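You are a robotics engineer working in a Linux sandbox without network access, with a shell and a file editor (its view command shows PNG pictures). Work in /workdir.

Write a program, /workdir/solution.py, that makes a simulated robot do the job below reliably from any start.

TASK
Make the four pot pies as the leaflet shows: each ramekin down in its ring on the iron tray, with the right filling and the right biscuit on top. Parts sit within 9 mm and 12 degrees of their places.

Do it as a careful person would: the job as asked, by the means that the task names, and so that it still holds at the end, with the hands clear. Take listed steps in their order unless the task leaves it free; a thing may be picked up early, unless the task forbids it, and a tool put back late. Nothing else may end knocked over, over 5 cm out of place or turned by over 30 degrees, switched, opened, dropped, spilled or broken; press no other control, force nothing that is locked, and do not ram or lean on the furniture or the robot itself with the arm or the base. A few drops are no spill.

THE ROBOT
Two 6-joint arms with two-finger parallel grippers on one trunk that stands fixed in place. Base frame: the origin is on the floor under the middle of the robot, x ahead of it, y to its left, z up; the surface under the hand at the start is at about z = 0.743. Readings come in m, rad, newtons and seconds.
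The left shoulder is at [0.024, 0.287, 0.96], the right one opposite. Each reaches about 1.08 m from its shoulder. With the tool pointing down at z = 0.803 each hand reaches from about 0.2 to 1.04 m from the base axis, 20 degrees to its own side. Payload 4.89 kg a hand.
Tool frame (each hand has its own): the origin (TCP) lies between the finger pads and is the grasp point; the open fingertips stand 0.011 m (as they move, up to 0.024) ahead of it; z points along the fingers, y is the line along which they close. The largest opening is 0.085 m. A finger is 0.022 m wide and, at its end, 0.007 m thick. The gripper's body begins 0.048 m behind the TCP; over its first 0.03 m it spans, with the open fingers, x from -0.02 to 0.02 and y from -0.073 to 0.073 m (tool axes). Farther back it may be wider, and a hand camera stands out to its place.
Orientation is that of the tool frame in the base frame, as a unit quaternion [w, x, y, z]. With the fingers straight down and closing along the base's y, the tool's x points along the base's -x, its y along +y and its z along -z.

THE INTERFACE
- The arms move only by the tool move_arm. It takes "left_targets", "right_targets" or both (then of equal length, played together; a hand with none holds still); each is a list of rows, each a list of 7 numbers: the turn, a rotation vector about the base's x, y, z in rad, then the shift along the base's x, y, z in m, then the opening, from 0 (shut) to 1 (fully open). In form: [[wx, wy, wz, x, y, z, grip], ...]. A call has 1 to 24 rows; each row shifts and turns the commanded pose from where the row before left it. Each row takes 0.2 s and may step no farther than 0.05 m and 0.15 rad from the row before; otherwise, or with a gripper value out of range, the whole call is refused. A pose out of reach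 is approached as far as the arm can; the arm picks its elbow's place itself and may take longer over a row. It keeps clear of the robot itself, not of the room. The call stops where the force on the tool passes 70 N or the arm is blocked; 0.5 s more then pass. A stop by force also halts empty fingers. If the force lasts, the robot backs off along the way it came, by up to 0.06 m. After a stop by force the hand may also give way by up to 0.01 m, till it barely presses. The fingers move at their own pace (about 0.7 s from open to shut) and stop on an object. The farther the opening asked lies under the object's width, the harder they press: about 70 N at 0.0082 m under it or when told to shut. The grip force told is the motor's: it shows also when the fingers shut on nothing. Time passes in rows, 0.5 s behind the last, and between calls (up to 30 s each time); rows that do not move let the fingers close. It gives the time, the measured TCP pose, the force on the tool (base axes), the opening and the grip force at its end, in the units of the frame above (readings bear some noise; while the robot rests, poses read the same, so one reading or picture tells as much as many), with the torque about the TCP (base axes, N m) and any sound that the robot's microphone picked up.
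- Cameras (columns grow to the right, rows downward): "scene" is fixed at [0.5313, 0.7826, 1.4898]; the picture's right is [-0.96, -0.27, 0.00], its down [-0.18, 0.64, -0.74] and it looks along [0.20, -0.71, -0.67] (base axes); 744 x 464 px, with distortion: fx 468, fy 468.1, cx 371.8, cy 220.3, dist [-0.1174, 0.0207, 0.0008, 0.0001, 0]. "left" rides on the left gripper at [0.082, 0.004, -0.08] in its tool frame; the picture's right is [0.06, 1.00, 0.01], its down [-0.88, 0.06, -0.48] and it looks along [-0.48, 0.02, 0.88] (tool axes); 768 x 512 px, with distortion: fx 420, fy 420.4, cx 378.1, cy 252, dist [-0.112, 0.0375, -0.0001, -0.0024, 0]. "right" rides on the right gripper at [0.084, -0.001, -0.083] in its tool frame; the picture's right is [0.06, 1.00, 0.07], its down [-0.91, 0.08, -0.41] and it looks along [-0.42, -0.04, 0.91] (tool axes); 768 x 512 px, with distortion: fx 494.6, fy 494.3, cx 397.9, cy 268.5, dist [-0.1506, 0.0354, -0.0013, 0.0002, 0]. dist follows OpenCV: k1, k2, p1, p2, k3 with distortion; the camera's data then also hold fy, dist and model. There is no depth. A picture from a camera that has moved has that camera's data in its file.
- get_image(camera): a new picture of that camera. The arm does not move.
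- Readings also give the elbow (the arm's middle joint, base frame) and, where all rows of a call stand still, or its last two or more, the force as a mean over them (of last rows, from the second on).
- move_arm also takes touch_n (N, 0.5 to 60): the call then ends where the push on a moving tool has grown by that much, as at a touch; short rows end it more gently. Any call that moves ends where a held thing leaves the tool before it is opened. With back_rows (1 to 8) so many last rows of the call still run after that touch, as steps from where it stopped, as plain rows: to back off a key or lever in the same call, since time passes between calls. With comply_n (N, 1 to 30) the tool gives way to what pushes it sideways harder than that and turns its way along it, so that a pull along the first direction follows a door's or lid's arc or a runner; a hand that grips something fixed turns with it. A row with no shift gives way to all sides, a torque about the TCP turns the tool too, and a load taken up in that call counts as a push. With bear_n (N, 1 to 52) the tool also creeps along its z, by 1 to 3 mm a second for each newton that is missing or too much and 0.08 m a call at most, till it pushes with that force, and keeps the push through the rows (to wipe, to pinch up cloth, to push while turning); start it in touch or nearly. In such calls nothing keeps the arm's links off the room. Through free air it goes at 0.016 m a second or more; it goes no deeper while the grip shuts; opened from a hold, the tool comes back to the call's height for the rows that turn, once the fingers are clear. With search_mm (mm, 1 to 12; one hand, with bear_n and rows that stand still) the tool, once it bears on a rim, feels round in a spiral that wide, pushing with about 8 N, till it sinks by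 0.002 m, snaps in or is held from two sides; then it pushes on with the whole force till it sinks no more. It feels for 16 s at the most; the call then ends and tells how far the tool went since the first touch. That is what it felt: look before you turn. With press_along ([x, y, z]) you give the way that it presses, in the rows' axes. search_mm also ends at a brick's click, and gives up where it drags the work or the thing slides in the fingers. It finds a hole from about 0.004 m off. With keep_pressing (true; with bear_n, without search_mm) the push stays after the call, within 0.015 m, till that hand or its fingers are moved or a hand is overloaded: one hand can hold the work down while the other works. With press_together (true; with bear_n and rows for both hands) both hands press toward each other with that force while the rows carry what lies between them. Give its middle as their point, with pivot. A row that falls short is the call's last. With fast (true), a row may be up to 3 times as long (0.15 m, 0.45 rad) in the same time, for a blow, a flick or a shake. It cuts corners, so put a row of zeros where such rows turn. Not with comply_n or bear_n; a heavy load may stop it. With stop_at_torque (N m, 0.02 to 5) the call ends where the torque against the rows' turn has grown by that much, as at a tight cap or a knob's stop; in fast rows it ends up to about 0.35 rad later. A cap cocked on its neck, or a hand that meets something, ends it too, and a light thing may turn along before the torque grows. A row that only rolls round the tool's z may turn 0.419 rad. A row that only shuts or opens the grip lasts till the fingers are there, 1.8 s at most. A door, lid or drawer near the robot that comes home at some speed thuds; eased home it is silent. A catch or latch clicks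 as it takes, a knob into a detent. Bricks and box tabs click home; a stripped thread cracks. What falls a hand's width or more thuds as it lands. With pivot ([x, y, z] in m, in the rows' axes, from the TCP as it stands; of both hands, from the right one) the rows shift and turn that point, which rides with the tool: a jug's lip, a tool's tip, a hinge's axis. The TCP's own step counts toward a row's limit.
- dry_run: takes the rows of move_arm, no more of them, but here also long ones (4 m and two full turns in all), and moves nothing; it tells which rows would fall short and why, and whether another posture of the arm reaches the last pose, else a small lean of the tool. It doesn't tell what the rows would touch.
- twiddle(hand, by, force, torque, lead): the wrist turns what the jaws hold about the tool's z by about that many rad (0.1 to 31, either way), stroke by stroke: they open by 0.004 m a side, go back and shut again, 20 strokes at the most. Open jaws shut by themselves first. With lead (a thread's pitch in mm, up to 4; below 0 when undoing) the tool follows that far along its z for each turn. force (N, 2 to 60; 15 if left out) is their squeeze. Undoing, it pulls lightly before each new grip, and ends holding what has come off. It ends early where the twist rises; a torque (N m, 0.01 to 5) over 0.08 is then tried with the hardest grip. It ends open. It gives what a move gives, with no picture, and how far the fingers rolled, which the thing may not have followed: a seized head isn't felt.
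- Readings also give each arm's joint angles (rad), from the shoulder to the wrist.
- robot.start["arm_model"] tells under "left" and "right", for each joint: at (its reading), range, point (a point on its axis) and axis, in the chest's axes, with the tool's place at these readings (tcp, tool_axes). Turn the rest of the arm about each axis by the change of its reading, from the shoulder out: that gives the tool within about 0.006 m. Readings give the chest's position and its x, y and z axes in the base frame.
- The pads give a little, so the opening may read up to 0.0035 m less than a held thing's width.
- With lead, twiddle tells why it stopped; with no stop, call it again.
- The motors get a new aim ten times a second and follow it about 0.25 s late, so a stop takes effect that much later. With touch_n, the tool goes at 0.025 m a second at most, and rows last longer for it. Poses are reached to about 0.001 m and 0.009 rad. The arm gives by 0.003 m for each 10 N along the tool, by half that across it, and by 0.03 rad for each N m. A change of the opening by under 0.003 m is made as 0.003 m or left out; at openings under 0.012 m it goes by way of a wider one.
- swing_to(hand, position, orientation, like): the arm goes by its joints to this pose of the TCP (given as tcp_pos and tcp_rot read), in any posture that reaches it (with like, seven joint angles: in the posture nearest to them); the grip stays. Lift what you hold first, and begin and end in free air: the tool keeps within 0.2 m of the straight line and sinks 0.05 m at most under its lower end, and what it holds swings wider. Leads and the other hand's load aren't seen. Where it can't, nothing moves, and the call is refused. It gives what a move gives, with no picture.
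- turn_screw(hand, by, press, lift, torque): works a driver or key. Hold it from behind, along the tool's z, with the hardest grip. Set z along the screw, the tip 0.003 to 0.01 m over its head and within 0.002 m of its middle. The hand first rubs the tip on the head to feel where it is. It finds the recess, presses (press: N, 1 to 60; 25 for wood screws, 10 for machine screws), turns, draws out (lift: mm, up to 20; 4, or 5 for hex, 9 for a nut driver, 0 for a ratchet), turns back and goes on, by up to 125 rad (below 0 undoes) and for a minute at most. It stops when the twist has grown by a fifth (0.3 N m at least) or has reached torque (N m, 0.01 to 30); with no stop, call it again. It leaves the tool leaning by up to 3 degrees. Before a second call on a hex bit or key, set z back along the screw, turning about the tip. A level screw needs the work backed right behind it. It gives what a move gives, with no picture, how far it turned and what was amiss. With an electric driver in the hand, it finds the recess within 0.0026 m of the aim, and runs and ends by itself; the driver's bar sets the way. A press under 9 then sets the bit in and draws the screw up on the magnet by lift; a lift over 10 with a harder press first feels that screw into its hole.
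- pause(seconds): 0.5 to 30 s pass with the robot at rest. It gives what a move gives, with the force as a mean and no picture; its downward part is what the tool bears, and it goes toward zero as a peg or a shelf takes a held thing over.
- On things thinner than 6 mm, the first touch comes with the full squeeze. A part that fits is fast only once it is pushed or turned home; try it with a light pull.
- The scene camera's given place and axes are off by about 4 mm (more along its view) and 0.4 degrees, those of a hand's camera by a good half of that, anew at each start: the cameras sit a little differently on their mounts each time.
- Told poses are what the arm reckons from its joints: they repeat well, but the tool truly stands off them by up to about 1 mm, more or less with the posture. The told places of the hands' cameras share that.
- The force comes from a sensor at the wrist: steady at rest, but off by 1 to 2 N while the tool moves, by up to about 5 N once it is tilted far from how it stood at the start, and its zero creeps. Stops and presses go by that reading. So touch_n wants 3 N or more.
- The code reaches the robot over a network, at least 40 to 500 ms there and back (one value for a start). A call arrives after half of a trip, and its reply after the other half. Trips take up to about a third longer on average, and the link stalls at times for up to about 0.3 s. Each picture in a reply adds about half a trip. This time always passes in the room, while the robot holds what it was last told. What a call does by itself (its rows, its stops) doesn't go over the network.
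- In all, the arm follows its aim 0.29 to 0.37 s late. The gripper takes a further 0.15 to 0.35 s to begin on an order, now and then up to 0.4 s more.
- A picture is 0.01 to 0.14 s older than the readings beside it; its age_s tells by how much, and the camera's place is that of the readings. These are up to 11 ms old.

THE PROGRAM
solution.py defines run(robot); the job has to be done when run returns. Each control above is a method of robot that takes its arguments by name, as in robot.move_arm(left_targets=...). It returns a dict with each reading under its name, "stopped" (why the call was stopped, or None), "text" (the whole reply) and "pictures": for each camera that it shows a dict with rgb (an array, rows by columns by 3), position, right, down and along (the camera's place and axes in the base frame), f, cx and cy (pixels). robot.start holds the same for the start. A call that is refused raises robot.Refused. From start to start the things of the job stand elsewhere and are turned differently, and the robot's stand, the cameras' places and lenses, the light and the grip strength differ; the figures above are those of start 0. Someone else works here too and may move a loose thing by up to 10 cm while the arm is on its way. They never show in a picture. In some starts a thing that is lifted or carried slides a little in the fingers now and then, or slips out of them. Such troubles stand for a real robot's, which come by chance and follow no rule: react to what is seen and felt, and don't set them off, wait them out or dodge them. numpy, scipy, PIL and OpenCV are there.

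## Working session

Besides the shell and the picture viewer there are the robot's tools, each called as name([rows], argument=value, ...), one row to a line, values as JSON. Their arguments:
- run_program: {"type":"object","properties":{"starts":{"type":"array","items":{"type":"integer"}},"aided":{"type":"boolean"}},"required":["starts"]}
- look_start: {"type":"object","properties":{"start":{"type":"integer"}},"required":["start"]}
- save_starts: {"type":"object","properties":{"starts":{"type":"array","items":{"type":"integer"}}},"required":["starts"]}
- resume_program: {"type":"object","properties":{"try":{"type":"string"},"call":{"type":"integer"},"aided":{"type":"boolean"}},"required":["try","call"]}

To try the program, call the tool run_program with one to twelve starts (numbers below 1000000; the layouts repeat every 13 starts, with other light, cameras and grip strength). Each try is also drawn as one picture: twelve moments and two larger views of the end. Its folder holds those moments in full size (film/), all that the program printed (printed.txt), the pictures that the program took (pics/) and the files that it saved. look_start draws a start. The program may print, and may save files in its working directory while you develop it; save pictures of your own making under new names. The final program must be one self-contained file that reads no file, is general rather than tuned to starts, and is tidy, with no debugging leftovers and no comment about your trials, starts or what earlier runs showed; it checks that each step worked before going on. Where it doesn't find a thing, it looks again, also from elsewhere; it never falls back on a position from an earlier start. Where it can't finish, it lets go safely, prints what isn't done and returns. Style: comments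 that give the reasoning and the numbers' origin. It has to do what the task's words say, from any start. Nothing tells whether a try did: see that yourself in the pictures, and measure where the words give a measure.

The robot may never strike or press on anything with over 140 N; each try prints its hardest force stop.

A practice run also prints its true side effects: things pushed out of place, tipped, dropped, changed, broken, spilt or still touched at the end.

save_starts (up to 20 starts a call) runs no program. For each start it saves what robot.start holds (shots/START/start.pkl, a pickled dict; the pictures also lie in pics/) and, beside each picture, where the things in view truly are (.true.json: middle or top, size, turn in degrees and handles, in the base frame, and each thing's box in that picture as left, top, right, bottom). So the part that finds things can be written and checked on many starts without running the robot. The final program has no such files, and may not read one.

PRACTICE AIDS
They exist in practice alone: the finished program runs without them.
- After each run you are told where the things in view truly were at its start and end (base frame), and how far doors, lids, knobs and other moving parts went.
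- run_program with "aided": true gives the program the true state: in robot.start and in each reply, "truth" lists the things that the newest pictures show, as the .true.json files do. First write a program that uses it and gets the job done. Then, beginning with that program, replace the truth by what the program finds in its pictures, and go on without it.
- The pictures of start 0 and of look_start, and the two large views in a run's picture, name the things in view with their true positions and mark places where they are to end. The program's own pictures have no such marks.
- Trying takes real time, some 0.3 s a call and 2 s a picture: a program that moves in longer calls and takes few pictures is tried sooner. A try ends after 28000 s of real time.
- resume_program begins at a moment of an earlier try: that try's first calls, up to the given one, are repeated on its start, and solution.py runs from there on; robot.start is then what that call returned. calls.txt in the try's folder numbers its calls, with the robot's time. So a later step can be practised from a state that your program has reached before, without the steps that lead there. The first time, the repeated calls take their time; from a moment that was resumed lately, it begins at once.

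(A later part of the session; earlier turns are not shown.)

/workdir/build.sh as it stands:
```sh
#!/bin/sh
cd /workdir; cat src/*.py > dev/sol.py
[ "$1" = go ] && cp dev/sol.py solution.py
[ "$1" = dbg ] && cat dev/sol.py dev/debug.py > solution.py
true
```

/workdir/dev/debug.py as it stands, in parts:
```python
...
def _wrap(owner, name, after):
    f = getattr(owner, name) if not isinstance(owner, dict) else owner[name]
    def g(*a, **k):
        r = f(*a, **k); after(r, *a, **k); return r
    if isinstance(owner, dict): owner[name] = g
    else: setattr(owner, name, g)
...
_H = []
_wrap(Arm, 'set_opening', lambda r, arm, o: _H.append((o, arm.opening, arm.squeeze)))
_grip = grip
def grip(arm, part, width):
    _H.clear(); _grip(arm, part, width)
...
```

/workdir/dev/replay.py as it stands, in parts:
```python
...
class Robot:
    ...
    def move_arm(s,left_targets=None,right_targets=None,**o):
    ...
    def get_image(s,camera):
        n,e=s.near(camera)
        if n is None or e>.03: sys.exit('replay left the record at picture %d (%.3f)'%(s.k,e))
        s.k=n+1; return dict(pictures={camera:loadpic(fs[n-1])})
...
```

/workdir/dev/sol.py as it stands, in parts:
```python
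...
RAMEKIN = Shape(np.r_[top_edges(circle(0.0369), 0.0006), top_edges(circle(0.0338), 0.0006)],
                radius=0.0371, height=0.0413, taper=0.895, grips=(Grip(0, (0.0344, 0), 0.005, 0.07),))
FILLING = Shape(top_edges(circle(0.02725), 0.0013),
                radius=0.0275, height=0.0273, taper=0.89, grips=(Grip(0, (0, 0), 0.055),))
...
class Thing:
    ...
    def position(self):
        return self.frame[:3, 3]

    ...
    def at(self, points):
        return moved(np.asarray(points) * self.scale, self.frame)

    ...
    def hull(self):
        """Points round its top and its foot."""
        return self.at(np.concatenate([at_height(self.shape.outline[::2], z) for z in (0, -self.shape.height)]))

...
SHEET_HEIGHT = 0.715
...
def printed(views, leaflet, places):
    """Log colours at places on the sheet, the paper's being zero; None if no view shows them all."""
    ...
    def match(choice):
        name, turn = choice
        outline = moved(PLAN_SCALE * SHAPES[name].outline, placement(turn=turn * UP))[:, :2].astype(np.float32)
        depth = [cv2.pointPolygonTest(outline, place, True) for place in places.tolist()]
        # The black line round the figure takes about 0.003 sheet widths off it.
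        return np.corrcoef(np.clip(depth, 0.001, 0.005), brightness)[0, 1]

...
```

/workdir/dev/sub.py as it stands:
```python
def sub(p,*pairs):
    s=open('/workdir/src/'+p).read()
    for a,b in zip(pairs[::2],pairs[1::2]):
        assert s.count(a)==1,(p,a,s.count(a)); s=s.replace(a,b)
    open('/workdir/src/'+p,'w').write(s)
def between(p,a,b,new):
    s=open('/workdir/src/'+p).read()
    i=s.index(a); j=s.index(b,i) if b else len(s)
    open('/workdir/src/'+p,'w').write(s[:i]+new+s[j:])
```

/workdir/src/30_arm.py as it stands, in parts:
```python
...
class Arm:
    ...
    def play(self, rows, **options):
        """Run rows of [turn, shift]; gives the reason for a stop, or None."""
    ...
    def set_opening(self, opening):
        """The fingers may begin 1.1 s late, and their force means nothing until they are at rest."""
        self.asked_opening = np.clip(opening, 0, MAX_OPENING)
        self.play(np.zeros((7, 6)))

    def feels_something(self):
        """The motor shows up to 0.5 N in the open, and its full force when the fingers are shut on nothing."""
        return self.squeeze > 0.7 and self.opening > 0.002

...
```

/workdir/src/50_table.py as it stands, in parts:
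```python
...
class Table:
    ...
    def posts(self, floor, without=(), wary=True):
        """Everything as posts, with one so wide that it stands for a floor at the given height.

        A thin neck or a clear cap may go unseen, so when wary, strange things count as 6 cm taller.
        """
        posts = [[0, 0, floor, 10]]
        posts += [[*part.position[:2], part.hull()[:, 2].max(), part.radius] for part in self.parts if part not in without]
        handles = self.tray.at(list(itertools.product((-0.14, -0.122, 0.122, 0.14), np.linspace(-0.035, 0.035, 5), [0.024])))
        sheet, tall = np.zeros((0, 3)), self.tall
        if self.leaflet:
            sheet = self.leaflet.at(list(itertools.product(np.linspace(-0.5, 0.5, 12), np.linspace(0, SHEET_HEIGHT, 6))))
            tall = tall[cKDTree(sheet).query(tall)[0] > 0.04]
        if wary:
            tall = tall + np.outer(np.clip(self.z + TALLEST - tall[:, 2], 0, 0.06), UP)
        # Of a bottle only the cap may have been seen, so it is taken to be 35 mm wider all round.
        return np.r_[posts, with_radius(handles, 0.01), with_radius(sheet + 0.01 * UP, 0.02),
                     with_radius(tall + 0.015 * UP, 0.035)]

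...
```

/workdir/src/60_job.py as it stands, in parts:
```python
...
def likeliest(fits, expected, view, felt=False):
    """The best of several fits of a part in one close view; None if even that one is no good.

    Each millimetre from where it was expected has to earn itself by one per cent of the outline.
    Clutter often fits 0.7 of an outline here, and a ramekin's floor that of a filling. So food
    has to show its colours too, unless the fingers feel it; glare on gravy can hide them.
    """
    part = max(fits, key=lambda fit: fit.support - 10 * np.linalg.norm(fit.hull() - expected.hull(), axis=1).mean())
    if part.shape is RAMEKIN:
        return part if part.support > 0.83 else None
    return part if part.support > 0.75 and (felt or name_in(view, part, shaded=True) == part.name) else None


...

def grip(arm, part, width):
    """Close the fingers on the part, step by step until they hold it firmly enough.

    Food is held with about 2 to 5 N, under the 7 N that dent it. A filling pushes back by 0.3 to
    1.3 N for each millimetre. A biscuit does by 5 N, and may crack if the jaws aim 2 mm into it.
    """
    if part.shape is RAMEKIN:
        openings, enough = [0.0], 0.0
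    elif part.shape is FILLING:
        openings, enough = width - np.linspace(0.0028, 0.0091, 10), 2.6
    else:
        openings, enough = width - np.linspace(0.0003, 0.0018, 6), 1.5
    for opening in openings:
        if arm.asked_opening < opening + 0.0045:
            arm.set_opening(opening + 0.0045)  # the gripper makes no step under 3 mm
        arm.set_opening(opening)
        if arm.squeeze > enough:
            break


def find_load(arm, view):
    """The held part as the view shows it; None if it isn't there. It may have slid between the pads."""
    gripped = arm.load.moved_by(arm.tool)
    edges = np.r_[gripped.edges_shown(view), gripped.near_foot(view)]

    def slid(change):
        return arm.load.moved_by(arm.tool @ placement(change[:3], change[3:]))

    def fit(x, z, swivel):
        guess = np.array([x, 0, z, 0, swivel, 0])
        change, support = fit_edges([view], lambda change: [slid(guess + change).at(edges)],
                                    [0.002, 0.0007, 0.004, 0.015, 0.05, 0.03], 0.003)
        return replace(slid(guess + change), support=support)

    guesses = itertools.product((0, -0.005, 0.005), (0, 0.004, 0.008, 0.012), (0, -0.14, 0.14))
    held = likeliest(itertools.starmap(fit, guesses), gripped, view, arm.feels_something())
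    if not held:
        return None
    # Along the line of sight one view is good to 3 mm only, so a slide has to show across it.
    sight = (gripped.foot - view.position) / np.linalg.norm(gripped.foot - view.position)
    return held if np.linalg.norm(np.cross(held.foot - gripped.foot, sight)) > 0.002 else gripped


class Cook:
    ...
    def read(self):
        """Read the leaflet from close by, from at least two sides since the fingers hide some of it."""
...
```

resume_program(try="021_start53", call=150, aided=true)

```text
start 53: the program ran to its end; ended at 341 s after 31 calls; force stops 0; side effects: the hand isn't clear of pie fill3; picture: runs/024_start53/film.png
truly, at the start (base frame, m): iron pie tray middle [0.753, 0.082, 0.75], turned -177.0 degrees; white ramekin middle [0.619, 0.273, 0.759], turned -110.0 degrees; white ramekin middle [0.727, 0.409, 0.759], turned 35.0 degrees; red ramekin middle [0.828, 0.453, 0.759], turned -174.0 degrees; blue ramekin middle [0.923, 0.35, 0.759], turned 164.0 degrees; gravy filling middle [0.678, -0.153, 0.76], turned 3.0 degrees; gravy filling middle [0.827, -0.279, 0.76], turned -139.0 degrees; vegetable filling middle [0.905, -0.223, 0.76], turned -51.0 degrees; vegetable filling middle [0.748, -0.096, 0.76], turned -48.0 degrees; round biscuit middle [0.799, -0.202, 0.756], turned -85.0 degrees; round biscuit middle [0.839, -0.109, 0.756], turned 2.0 degrees; heart biscuit middle [0.712, -0.251, 0.756], turned 103.0 degrees; star biscuit middle [0.793, -0.468, 0.747], turned -109.0 degrees; coarse salt jar middle [0.634, -0.372, 0.793], turned 99.0 degrees; pastry board middle [0.8, -0.219, 0.742], turned -68.0 degrees
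truly, at the end (base frame, m): iron pie tray middle [0.753, 0.082, 0.75], turned -177.0 degrees; white ramekin middle [0.811, 0.033, 0.764], turned -107.0 degrees; white ramekin middle [0.7, 0.028, 0.764], turned 36.0 degrees; red ramekin middle [0.805, 0.137, 0.764], turned -170.0 degrees; blue ramekin middle [0.695, 0.131, 0.764], turned 168.0 degrees; gravy filling middle [0.812, 0.033, 0.762], turned 3.0 degrees; gravy filling middle [0.827, -0.28, 0.76], turned -139.0 degrees; vegetable filling middle [0.905, -0.223, 0.76], turned -51.0 degrees; vegetable filling middle [0.748, -0.096, 0.76], turned -48.0 degrees; round biscuit middle [0.799, -0.202, 0.756], turned -85.0 degrees; round biscuit middle [0.839, -0.109, 0.756], turned 2.0 degrees; heart biscuit middle [0.712, -0.251, 0.756], turned 103.0 degrees; star biscuit middle [0.793, -0.468, 0.747], turned -109.0 degrees; pastry board middle [0.8, -0.219, 0.742], turned -68.0 degrees; coarse salt jar middle [0.634, -0.372, 0.793], turned 99.0 degrees; pot pie leaflet middle [1.044, 0.08, 0.862], turned -87.0 degrees
-16.9/F0.1 dict_keys(['stopped', 'text', 'taken', 'truth', 'pictures']) ([827.0, -279.0, 760.0], 0, [0.058, 0.058, 0.029])
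2.8 -16.9/F0.1 dt 3.1 None 3.5/F2.3 [ 0.2 -0.2  1.5] ([826.0, -280.0, 760.0], 0, [0.058, 0.058, 0.029])
3.5 -1.3/F0.1 dt 2.7 None 3.1/F2.3 [0.5 0.1 1. ] ([826.0, -280.0, 760.0], 0, [0.058, 0.058, 0.029])
4.2 -0.5/F0.1 dt 1.8 stopped in row 5 (ri 3.5/F5.0 [0.3 0.7 0.6] ([826.0, -280.0, 760.0], 0, [0.058, 0.058, 0.029])
[[826.0, -281.0, 760.0], [826.0, -281.0, 760.0], [826.0, -281.0, 760.0], [826.0, -280.0, 760.0], [826.0, -280.0, 760.0], [826.0, -280.0, 760.0], [826.0, -280.0, 760.0]]
4.9 -0.1/F0.0 dt 2.6 None 4.3/F2.2 [-0.1  0.2  1.5] ([826.0, -280.0, 760.0], 0, [0.058, 0.058, 0.029])
5.6 0.7/F0.5 dt 1.4 stopped in row 4 (ri 2.3/F16.5 [0.3 0.2 1.2] ([827.0, -280.0, 760.0], 0, [0.058, 0.058, 0.029])
[[827.0, -280.0, 760.0], [827.0, -280.0, 760.0], [827.0, -280.0, 760.0], [827.0, -280.0, 760.0], [827.0, -280.0, 760.0], [827.0, -280.0, 760.0], [827.0, -280.0, 760.0]]
```

```bash
cd /workdir; cat > solution.py <<'E'
import numpy as np
def run(robot):
    r=robot.start; W=r['right_grip_width']-0.0165
    def rd(r): return '%.1f/F%.1f'%((W-r['right_grip_width'])*1000,r['right_gripper_force'])+('STOP' if r['stopped'] else '')
    def so(u,n=1): return robot.move_arm(right_targets=[[0,0,0,0,0,0,(W-u/1000)/.085]]*n)
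    for u in (2.8,4.2,5.6,6.5,7.5,2.8):
        s=[]
        for k in range(5):
            a=so(-5,3); r=so(u,7); s.append(('s' if a['stopped'] else '')+rd(r)+' %.1fs'%(r['time_s']-a['time_s']))
        print(u,s)
    so(-12,7)
E
```

```text
(no output)
```

resume_program(try="021_start53", call=150, aided=true)

```text
start 53: the program ran to its end; ended at 447 s after 61 calls; force stops 0; side effects: the hand isn't clear of pie fill3; picture: runs/025_start53/film.png
truly, at the start (base frame, m): iron pie tray middle [0.753, 0.082, 0.75], turned -177.0 degrees; white ramekin middle [0.619, 0.273, 0.759], turned -110.0 degrees; white ramekin middle [0.727, 0.409, 0.759], turned 35.0 degrees; red ramekin middle [0.828, 0.453, 0.759], turned -174.0 degrees; blue ramekin middle [0.923, 0.35, 0.759], turned 164.0 degrees; gravy filling middle [0.678, -0.153, 0.76], turned 3.0 degrees; gravy filling middle [0.827, -0.279, 0.76], turned -139.0 degrees; vegetable filling middle [0.905, -0.223, 0.76], turned -51.0 degrees; vegetable filling middle [0.748, -0.096, 0.76], turned -48.0 degrees; round biscuit middle [0.799, -0.202, 0.756], turned -85.0 degrees; round biscuit middle [0.839, -0.109, 0.756], turned 2.0 degrees; heart biscuit middle [0.712, -0.251, 0.756], turned 103.0 degrees; star biscuit middle [0.793, -0.468, 0.747], turned -109.0 degrees; coarse salt jar middle [0.634, -0.372, 0.793], turned 99.0 degrees; pastry board middle [0.8, -0.219, 0.742], turned -68.0 degrees
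truly, at the end (base frame, m): iron pie tray middle [0.753, 0.082, 0.75], turned -177.0 degrees; white ramekin middle [0.811, 0.033, 0.764], turned -107.0 degrees; white ramekin middle [0.7, 0.028, 0.764], turned 36.0 degrees; red ramekin middle [0.805, 0.137, 0.764], turned -170.0 degrees; blue ramekin middle [0.695, 0.131, 0.764], turned 168.0 degrees; gravy filling middle [0.812, 0.033, 0.762], turned 3.0 degrees; gravy filling middle [0.827, -0.28, 0.76], turned -139.0 degrees; vegetable filling middle [0.905, -0.223, 0.76], turned -51.0 degrees; vegetable filling middle [0.748, -0.096, 0.76], turned -48.0 degrees; round biscuit middle [0.799, -0.202, 0.756], turned -85.0 degrees; round biscuit middle [0.839, -0.109, 0.756], turned 2.0 degrees; heart biscuit middle [0.712, -0.251, 0.756], turned 103.0 degrees; star biscuit middle [0.793, -0.468, 0.747], turned -109.0 degrees; pastry board middle [0.8, -0.219, 0.742], turned -68.0 degrees; coarse salt jar middle [0.634, -0.372, 0.793], turned 99.0 degrees; pot pie leaflet middle [1.044, 0.08, 0.862], turned -87.0 degrees
2.8 ['2.3/F1.2 2.4s', '3.5/F1.6 2.8s', '2.3/F0.6 2.6s', '3.9/F1.8 2.8s', '3.5/F2.6 2.8s']
4.2 ['3.9/F1.5 2.5s', '3.9/F2.0 2.9s', '3.5/F2.1 2.5s', '4.3/F2.5 2.5s', '5.1/F2.2 2.5s']
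5.6 ['4.7/F2.5 2.7s', '5.5/F2.6 2.7s', '5.1/F2.8 2.8s', '5.5/F3.0 2.6s', '6.7/F4.2 2.6s']
6.5 ['5.5/F2.6 2.6s', '5.9/F1.1STOP 1.9s', '4.7/F0.2STOP 2.0s', '6.7/F2.8 2.5s', '7.1/F2.2 2.3s']
7.5 ['6.7/F1.4 2.6s', '7.1/F0.9STOP 2.2s', '7.9/F2.4 2.8s', '5.5/F0.7STOP 2.0s', '7.1/F2.4 2.9s']
2.8 ['2.3/F0.0 2.6s', '2.3/F0.1 2.6s', '2.3/F0.0 2.6s', '2.3/F0.1 2.4s', '2.3/F0.0 2.6s']
```

resume_program(try="021_start52", call=127, aided=true)

```text
start 52: the program ran to its end; ended at 455 s after 61 calls; force stops 0; side effects: the hand isn't clear of pie fill2; picture: runs/026_start52/film.png
truly, at the start (base frame, m): iron pie tray middle [0.848, 0.003, 0.754], turned -68.0 degrees; white ramekin middle [0.724, 0.264, 0.764], turned -20.0 degrees; white ramekin middle [0.843, 0.44, 0.764], turned -124.0 degrees; red ramekin middle [0.644, 0.417, 0.764], turned -72.0 degrees; blue ramekin middle [0.928, 0.28, 0.764], turned -74.0 degrees; vegetable filling middle [0.759, -0.216, 0.765], turned 69.0 degrees; gravy filling middle [0.85, -0.381, 0.765], turned 179.0 degrees; gravy filling middle [0.956, -0.309, 0.765], turned -94.0 degrees; vegetable filling middle [0.848, -0.212, 0.765], turned -95.0 degrees; round biscuit middle [0.865, -0.284, 0.76], turned -43.0 degrees; round biscuit middle [0.741, -0.297, 0.76], turned 149.0 degrees; heart biscuit middle [0.932, -0.237, 0.76], turned -29.0 degrees; star biscuit middle [0.849, -0.501, 0.752], turned 67.0 degrees; pastry board middle [0.846, -0.304, 0.747], turned -98.0 degrees
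truly, at the end (base frame, m): iron pie tray middle [0.848, 0.003, 0.754], turned -68.0 degrees; white ramekin middle [0.873, 0.07, 0.768], turned -28.0 degrees; white ramekin middle [0.914, -0.026, 0.768], turned -131.0 degrees; red ramekin middle [0.782, 0.032, 0.768], turned -80.0 degrees; blue ramekin middle [0.821, -0.065, 0.768], turned -82.0 degrees; vegetable filling middle [0.759, -0.216, 0.765], turned 69.0 degrees; gravy filling middle [0.85, -0.381, 0.765], turned 179.0 degrees; gravy filling middle [0.956, -0.31, 0.765], turned -94.0 degrees; vegetable filling middle [0.854, -0.217, 0.765], turned -93.0 degrees; round biscuit middle [0.865, -0.284, 0.76], turned -43.0 degrees; round biscuit middle [0.741, -0.298, 0.76], turned 149.0 degrees; heart biscuit middle [0.932, -0.237, 0.76], turned -29.0 degrees; star biscuit middle [0.849, -0.501, 0.752], turned 67.0 degrees; pastry board middle [0.846, -0.304, 0.747], turned -99.0 degrees; hot sauce bottle middle [1.095, -0.259, 0.839], turned -95.0 degrees; pot pie leaflet middle [1.164, 0.081, 0.874], turned -85.0 degrees
2.8 ['3.5/F1.5 2.8s', '2.7/F0.8 2.8s', '3.1/F1.4 2.6s', '3.5/F1.1 3.2s', '2.3/F0.9 2.9s']
4.2 ['3.9/F1.5 2.6s', '3.9/F1.4 2.7s', '4.3/F3.4 2.8s', '5.1/F2.2 3.0s', '3.9/F1.5 2.8s']
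5.6 ['7.1/F3.8 3.0s', '5.1/F2.6 2.8s', '5.9/F2.7 3.0s', '6.7/F2.7 2.9s', '7.5/F4.0 2.9s']
6.5 ['7.1/F4.2 3.0s', '5.9/F2.8 3.0s', '7.9/F4.2 2.9s', '6.7/F3.3 2.9s', '7.5/F3.7 2.8s']
7.5 ['8.3/F4.4 3.0s', '8.3/F4.8 3.1s', '8.7/F4.8 2.9s', '9.1/F5.9 2.9s', '6.7/F2.7 3.0s']
2.8 ['3.5/F1.5 2.8s', '2.7/F0.7 2.6s', '3.5/F1.3 2.7s', '2.3/F0.9 2.6s', '3.1/F1.1 2.7s']
```

```bash
cd /workdir; cat > dev/t_grip2.py <<'E'
import glob,re,sys,numpy as np
R=[]
for d in sorted(x for p in sys.argv[1:] for x in glob.glob('/workdir/runs/'+p+'*')):
    T=[l.strip() for l in open(d+'/printed.txt')]; name=None
    for i,l in enumerate(T):
        if ' plan ' in l: name=l.split(' plan ')[1].split('[')[0]
        if name and 'filling' in name and l.startswith('grip'):
            F=re.findall(r'F([\d.]+)',l)
            nxt=[m for m in T[i+1:i+4] if m.startswith(('load','Look'))]
            if not nxt or not F: continue
            m=re.match(r'load pic \d+ \[(.*?)\].* F ([\d.]+)',nxt[0])
            if m: R.append((float(m[2]),np.array(m[1].split(),float)[2].item(),d[-2:]))
            else: print(d[-11:],l[-60:],'|',nxt[0][:90])
R.sort()
for lo,hi in ((0,1),(1,1.5),(1.5,2),(2,2.5),(2.5,3),(3,9)):
    S=[r for r in R if lo<=r[0]<hi]; print(lo,hi,len(S),[(r[1],r[2]) for r in S if abs(r[1])>.5])
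E
python dev/t_grip2.py 009 010 011 017 019 020 021
```

```text
020_start41 2.8/2.2/F1.0 3.5/2.7/F1.1 4.2/3.1/F1.9 4.9/3.1/F3.7 idle 0.1 | Looking again, because the vegetable filling didn't come up: stopped in row 4 (right hand)
020_start47 2.8/2.0/F0.7 3.5/2.4/F1.3 4.2/3.4/F0.7 4.9/3.0/F3.0 idle 0.1 | load pic 44 None F 0.0 w 49.2
020_start47 3.5/2.4/F1.5 4.2/3.8/F2.4 4.9/3.8/F1.2 5.6/4.1/F5.7 idle 0.1 | Looking again, because the vegetable filling didn't come up: stopped in row 3 (right hand)
020_start47 2.8/1.7/F1.8 3.5/3.0/F1.7 4.2/3.4/F2.3 4.9/3.0/F3.7 idle 0.1 | Looking again, because the gravy filling didn't come up: stopped in row 4 (right hand): th
021_start47 grip 2.8/2.1/F1.4 3.5/2.5/F1.1 4.2/1.0/F5.5 idle 0 | Looking again, because the vegetable filling didn't come up: stopped in row 4 (right hand)
021_start52 2.8/2.5/F0.9 3.5/3.3/F1.8 4.2/5.3/F1.8 4.9/3.7/F7.3 idle 0.1 | Looking again, because the gravy filling didn't come up: stopped in row 3 (right hand): th
021_start57 2.8/2.6/F1.6 3.5/2.9/F2.2 4.2/3.6/F2.4 4.9/3.9/F3.2 idle 0.2 | Looking again, because the left arm stopped on its way: stopped in row 11 (left hand): the
0 1 0 []
1 1.5 2 [(-3.0, '46')]
1.5 2 15 []
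2 2.5 23 [(-5.8, '46')]
2.5 3 19 [(-1.5, '44')]
3 9 19 []
```

```bash
cd /workdir; for r in 020_start46 021_start47 020_start41; do grep -E "plan.*filling" runs/$r/printed.txt | cut -c1-90 | head -2; done; cat > solution.py <<'E'
import numpy as np
def run(robot):
    r=robot.start; S='right' if r['right_tcp_pos'][2]<r['left_tcp_pos'][2] else 'left'; W=r[S+'_grip_width']-0.0165; P=np.array(r[S+'_tcp_pos']); print(P,W)
    def rd(r): return '%.1f/F%.1f'%((W-r[S+'_grip_width'])*1000,r[S+'_gripper_force'])+('STOP' if r['stopped'] else '')
    def so(u,n=1,dz=0): return robot.move_arm(**{S+'_targets':[[0,0,0,0,0,dz,(W-u/1000)/.085]]*n})
    def z():
        t=min(robot.get_image(camera=S)['truth'],key=lambda t:np.linalg.norm(t['centre']-P)); return round(t['centre'][2]*1000)
    z0=z()
    for u in (3.5,3,2.5,2,1.5,1):
        r=so(u,7); f0=r[S+'_force'][2]; so(u,1,.012); q=[so(u,5) for k in range(4)]; h=z()-z0; so(u,3,-.004); so(-6,3)
        print(u,rd(r),'meanF %.1f'%np.mean([x[S+'_gripper_force'] for x in q]),'fz %.2f'%np.mean([x[S+'_force'][2] for x in q]),'rose',h)
    so(-12,7)
E
```

```text
t 294 call 133 plan vegetable filling [ 864.7 -159.   776.7] ('left', np.float64(0.56), ar
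t 338 call 154 plan gravy filling [ 773.3 -170.8  776.9] ('left', np.float64(0.31), array(
t 251 call 118 plan vegetable filling [ 794.9 -173.1  766. ] ('right', np.float64(0.21), a
t 303 call 141 plan vegetable filling [ 680.6 -209.1  766.8] ('right', np.float64(0.01), a
t 263 call 134 plan gravy filling [ 666.9 -333.   767.4] ('right', np.float64(0.07), array
t 314 call 161 plan vegetable filling [ 881.3 -375.2  765.7] ('right', np.float64(0.02), a
```

```bash
cd /workdir; sed -n 134,141p runs/020_start46/calls.txt | tr '\n' ';'; echo; sed -n 142,149p runs/021_start47/calls.txt | tr '\n' ';'; echo;  sed -n 135,142p runs/020_start41/calls.txt | tr '\n' ';'
```

```text
134 301.4 s move_arm;135 303.4 s move_arm;136 303.6 s get_image;137 305.1 s move_arm;138 307.8 s move_arm;139 309.8 s move_arm;140 311.8 s move_arm;141 313.5 s move_arm;
142 308.1 s move_arm;143 308.2 s get_image;144 309.6 s move_arm;145 312.2 s move_arm;146 314.9 s move_arm;147 317.1 s move_arm;148 319.5 s move_arm;149 321.6 s move_arm;
135 268.6 s move_arm;136 269.9 s move_arm;137 274.4 s move_arm;138 274.5 s get_image;139 275.6 s move_arm;140 278.1 s move_arm;141 280.2 s move_arm;142 282.0 s move_arm;
```

resume_program(try="020_start46", call=138, aided=true)

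```text
start 46: the program ran to its end; ended at 404 s after 56 calls; force stops 0; side effects: the hand isn't clear of pie fill1; picture: runs/027_start46/film.png
truly, at the start (base frame, m): iron pie tray middle [0.843, 0.068, 0.752], turned -83.0 degrees; white ramekin middle [0.724, 0.298, 0.763], turned 79.0 degrees; white ramekin middle [0.801, 0.458, 0.763], turned 168.0 degrees; red ramekin middle [0.678, 0.451, 0.763], turned 27.0 degrees; blue ramekin middle [0.868, 0.331, 0.763], turned 55.0 degrees; vegetable filling middle [0.864, -0.158, 0.762], turned 126.0 degrees; gravy filling middle [0.772, -0.17, 0.762], turned 145.0 degrees; gravy filling middle [0.809, -0.347, 0.762], turned -32.0 degrees; vegetable filling middle [0.714, -0.334, 0.762], turned -29.0 degrees; round biscuit middle [0.939, -0.306, 0.757], turned 77.0 degrees; round biscuit middle [0.73, -0.231, 0.757], turned -48.0 degrees; heart biscuit middle [0.945, -0.17, 0.757], turned -109.0 degrees; star biscuit middle [0.838, -0.265, 0.757], turned -140.0 degrees; pastry board middle [0.85, -0.253, 0.743], turned -102.0 degrees; hot sauce bottle middle [1.094, -0.432, 0.835], turned -31.0 degrees
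truly, at the end (base frame, m): iron pie tray middle [0.844, 0.068, 0.752], turned -83.0 degrees; white ramekin middle [0.892, 0.132, 0.768], turned 71.0 degrees; white ramekin middle [0.905, 0.017, 0.768], turned 177.0 degrees; red ramekin middle [0.782, 0.119, 0.768], turned 33.0 degrees; blue ramekin middle [0.797, 0.004, 0.768], turned 45.0 degrees; vegetable filling middle [0.867, -0.161, 0.762], turned 126.0 degrees; gravy filling middle [0.772, -0.17, 0.762], turned 145.0 degrees; gravy filling middle [0.809, -0.347, 0.762], turned -32.0 degrees; vegetable filling middle [0.714, -0.334, 0.762], turned -29.0 degrees; round biscuit middle [0.939, -0.306, 0.757], turned 77.0 degrees; round biscuit middle [0.73, -0.231, 0.757], turned -48.0 degrees; heart biscuit middle [0.945, -0.17, 0.757], turned -109.0 degrees; star biscuit middle [0.837, -0.265, 0.757], turned -140.0 degrees; pastry board middle [0.85, -0.253, 0.743], turned -102.0 degrees; square onion jar middle [1.139, -0.23, 0.793], turned -19.0 degrees; hot sauce bottle middle [1.094, -0.432, 0.835], turned -31.0 degrees
[ 0.8625 -0.1555  0.7867] 0.060399999999999995
3.5 2.8/F1.4 meanF 1.1 fz -0.15 rose 12
3 2.8/F1.7 meanF 1.3 fz 0.32 rose 12
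2.5 2.4/F1.3 meanF 1.2 fz 0.12 rose 11
2 1.2/F0.2STOP meanF 0.2 fz 0.22 rose 8
1.5 1.2/F0.6 meanF 0.8 fz 0.32 rose 11
1 0.5/F0.5 meanF 0.1 fz 1.73 rose 0
```

resume_program(try="021_start47", call=145, aided=true)

```text
start 47: the program ran to its end; ended at 399 s after 56 calls; force stops 0; side effects: the hand isn't clear of pie fill1; picture: runs/028_start47/film.png
truly, at the start (base frame, m): iron pie tray middle [0.813, 0.013, 0.744], turned -165.0 degrees; white ramekin middle [0.681, 0.255, 0.753], turned -80.0 degrees; white ramekin middle [0.828, 0.362, 0.753], turned 142.0 degrees; red ramekin middle [0.671, 0.388, 0.753], turned 26.0 degrees; blue ramekin middle [0.833, 0.216, 0.753], turned -34.0 degrees; vegetable filling middle [0.681, -0.209, 0.754], turned -86.0 degrees; vegetable filling middle [0.796, -0.173, 0.754], turned -145.0 degrees; gravy filling middle [0.809, -0.298, 0.754], turned 14.0 degrees; gravy filling middle [0.93, -0.283, 0.754], turned -78.0 degrees; round biscuit middle [0.774, -0.364, 0.75], turned -30.0 degrees; round biscuit middle [0.874, -0.172, 0.75], turned 66.0 degrees; heart biscuit middle [0.712, -0.294, 0.75], turned 149.0 degrees; star biscuit middle [0.822, -0.474, 0.742], turned 169.0 degrees
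truly, at the end (base frame, m): iron pie tray middle [0.813, 0.013, 0.744], turned -165.0 degrees; white ramekin middle [0.876, -0.021, 0.758], turned -80.0 degrees; white ramekin middle [0.776, -0.048, 0.758], turned 143.0 degrees; red ramekin middle [0.85, 0.075, 0.758], turned 27.0 degrees; blue ramekin middle [0.75, 0.046, 0.758], turned -32.0 degrees; vegetable filling middle [0.681, -0.209, 0.754], turned -91.0 degrees; vegetable filling middle [0.877, -0.02, 0.756], turned -128.0 degrees; gravy filling middle [0.809, -0.298, 0.754], turned 14.0 degrees; gravy filling middle [0.93, -0.283, 0.754], turned -78.0 degrees; round biscuit middle [0.774, -0.364, 0.75], turned -30.0 degrees; round biscuit middle [0.874, -0.172, 0.75], turned 66.0 degrees; heart biscuit middle [0.712, -0.294, 0.75], turned 149.0 degrees; star biscuit middle [0.822, -0.474, 0.742], turned 169.0 degrees; pastry board middle [0.813, -0.277, 0.737], turned -85.0 degrees
[ 0.6809 -0.2093  0.7766] 0.05399999999999999
3.5 2.9/F2.1 meanF 1.4 fz -0.88 rose 11
3 2.3/F1.1 meanF 1.3 fz -0.85 rose 12
2.5 1.9/F0.9 meanF 0.7 fz -0.72 rose 12
2 1.6/F1.3 meanF 0.9 fz -1.08 rose 12
1.5 1.2/F0.6 meanF 0.5 fz -0.75 rose 11
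1 0.4/F0.2 meanF 0.1 fz -0.12 rose 0
```

```bash
cd /workdir/dev; python - <<'E'
from sub import *
between('60_job.py','def grip(','def find_load','''def grip(arm, part, width):
    """Close the fingers on the part, a little farther each time, until they hold it firmly enough.

    Food comes up with 0.6 N and dents from 7 N on, so it is held with 1.6 to 5 N. A filling pushes
    back by 0.3 to 1.3 N for each millimetre. A biscuit does by 5 N, and may crack if the jaws aim 2 mm into it.
    """
    if part.shape is RAMEKIN:
        return arm.set_opening(0.0)
    for depth in np.linspace(0.0028, 0.0084, 8) if part.shape is FILLING else np.linspace(0.0003, 0.0018, 6):
        # The gripper makes no step under 3 mm, and it jerks if it sets out in touch with the part.
        if arm.asked_opening < width:
            arm.set_opening(width + 0.005)
        arm.set_opening(width - depth)
        if arm.steady_squeeze() > 1.6:
            break


''')
sub('30_arm.py','''    def feels_something(self):''','''    def steady_squeeze(self):
        """The grip force from three readings, since one is off by about 0.3 N."""
        readings = []
        for _ in range(3):
            self.play(np.zeros((1, 6)))
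            readings.append(self.squeeze)
        self.squeeze = np.median(readings)
        return self.squeeze

    def feels_something(self):''')
s=open('debug.py').read()
s=s.replace("_grip = grip\n","_wrap(Arm, 'steady_squeeze', lambda r, arm: _H.append((_H.pop()[0], arm.opening, r)))\n_wrap(Arm, 'play', lambda r, arm, rows, **k: r and not np.any(rows) and print('   SOUND still call stopped', r[:70]))\n_grip = grip\n")
open('debug.py','w').write(s)
E
cd ..; ./build.sh dbg; awk 'length>120{print FILENAME": "FNR": "length}' src/*.py; cd dev; cat replay.py; python replay.py 020_start44 | tail -5
```

```text
src/50_table.py: 103: 123
src/50_table.py: 104: 125
src/50_table.py: 107: 121
"""smoke test: python replay.py RUN  -- runs ../solution.py against the recorded pictures of a run"""
import sys,glob,os,pickle,runpy,numpy as np
from scipy.spatial.transform import Rotation as Ro
from rv import loadpic
d=glob.glob('/workdir/runs/'+sys.argv[1]+'*')[0]
L=pickle.load(open(d+'/looks.pkl','rb')); L.pop('tall')
fs=[f for f in sorted(glob.glob(d+'/pics/*.png'),key=lambda f:int(os.path.basename(f).split('_')[0])) if not os.path.basename(f).startswith('000')]
class Robot:
    class Refused(Exception): pass
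    def __init__(s):
        s.T={k:np.array([[-1,0,0,.55],[0,1,0,.3*g],[0,0,-1,1.08],[0,0,0,1.]]) for k,g in (('left',1),('right',-1))}
        s.w=dict(left=.085,right=.085); s.f=dict(left=0,right=0); s.k=1; s.start=s.reply()
    def reply(s):
        r=dict(stopped=None,time_s=0,text='')
        for k,T in s.T.items():
            r.update({k+'_tcp_pos':T[:3,3].copy(),k+'_tcp_rot':np.roll(Ro.from_matrix(T[:3,:3]).as_quat(),1),k+'_grip_width':s.w[k],k+'_gripper_force':s.f[k],k+'_force':[0,0,0]})
        return r
    def near(s,k):
        c=[n for n in range(s.k,min(s.k+3,len(L)+1)) if L[n]['side']==k]
        e=lambda n:np.abs((L[n]['tool']-s.T[k])*[.1,.1,.1,1]).max()+.002*(n-s.k)
        return (min(c,key=e),e(min(c,key=e))) if c else (None,9)
    def move_arm(s,left_targets=None,right_targets=None,**o):
        k='left' if left_targets else 'right'; rows=np.array(left_targets or right_targets); T=s.T[k]
        assert len(rows)<=24 and np.linalg.norm(rows[:,:3],axis=1).max()<=.15 and np.linalg.norm(rows[:,3:6],axis=1).max()<=.05
        for r in rows: T[:3,:3]=Ro.from_rotvec(r[:3]).as_matrix()@T[:3,:3]; T[:3,3]+=r[3:6]
        w=rows[-1,6]*.085; m=L.get(s.k)
        if not rows[:,:6].any() and w<s.w[k] and m and m['load']: s.w[k],s.f[k]=m['opening'],max(3,m['squeeze'])
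        elif w>s.w[k]+.005 or not s.f[k]: s.w[k],s.f[k]=w,0
        n,e=s.near(k)
        if e<.01: s.T[k]=L[n]['tool'].copy()
        return s.reply()
    def get_image(s,camera):
        n,e=s.near(camera)
        if n is None or e>.03: sys.exit('replay left the record at picture %d (%.3f)'%(s.k,e))
        s.k=n+1; return dict(pictures={camera:loadpic(fs[n-1])})
os.chdir('/tmp'); runpy.run_path('/workdir/solution.py')['run'](Robot())
   conf 66 [-0.1 -1.   1.2] yaw 0.6 sl 0.2 sup 0.96 
around 70 [767.8  71.6] 12 []
The four pies are made.
cpu 33.875579914
                                                                                                                                                                                                                                                                                                                                                                                                                                                                                                                                                                                                                                                                                                                                                                                                                                                                                                                                                                                                                                                                                                                                                                                                                                                                                                                                                                                                                                                                                                                                                                                                                                                                                                                                                                                                                                                                                                           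                                                                                                                                                                                                                                                                                                                                                                                                                                                                                                                                                                                                                                                                                         
```

```bash
cd /workdir/dev; python - <<'E'
from sub import *
between('50_table.py','        posts = [[0, 0, floor, 10]]','        if wary:','''        posts = [[0, 0, floor, 10]] + [[*part.position[:2], part.hull()[:, 2].max(), part.radius]
                                       for part in self.parts if part not in without]
        handles = self.tray.at([(x, y, 0.024) for x in (-0.14, -0.122, 0.122, 0.14)
                                for y in np.linspace(-0.035, 0.035, 5)])
        sheet, tall = np.zeros((0, 3)), self.tall
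        if self.leaflet:
            sheet = self.leaflet.at([(x, y) for x in np.linspace(-0.5, 0.5, 12)
                                     for y in np.linspace(0, SHEET_HEIGHT, 6)])
            tall = tall[cKDTree(sheet).query(tall)[0] > 0.04]
''')
sub('60_job.py','''    Clutter often fits 0.7 of an outline here, and a ramekin's floor that of a filling. So food
    has to show its colours too, unless the fingers feel it; glare on gravy can hide them.
''','''    Clutter often fits 0.7 of an outline here, and a ramekin's floor that of a filling. So a ramekin
    has to fit clearly better than that, and food has to show its colours too, unless the fingers
    feel it; glare on gravy can hide them.
''')
E
cd ..; ./build.sh dbg; cd dev;  python replay.py 020_start44 | grep -E "pies|Not|Err"; ls ../runs/021_start47 ../runs/021_start47/film
```

```text
The four pies are made.
../runs/021_start47:
calls.txt
film
film.png
looks.pkl
pics
printed.txt
solution.py

../runs/021_start47/film:
00_0s.png
01_23s.png
02_52s.png
03_76s.png
04_99s.png
05_160s.png
06_217s.png
07_271s.png
08_338s.png
09_420s.png
10_550s.png
11_660s.png
```

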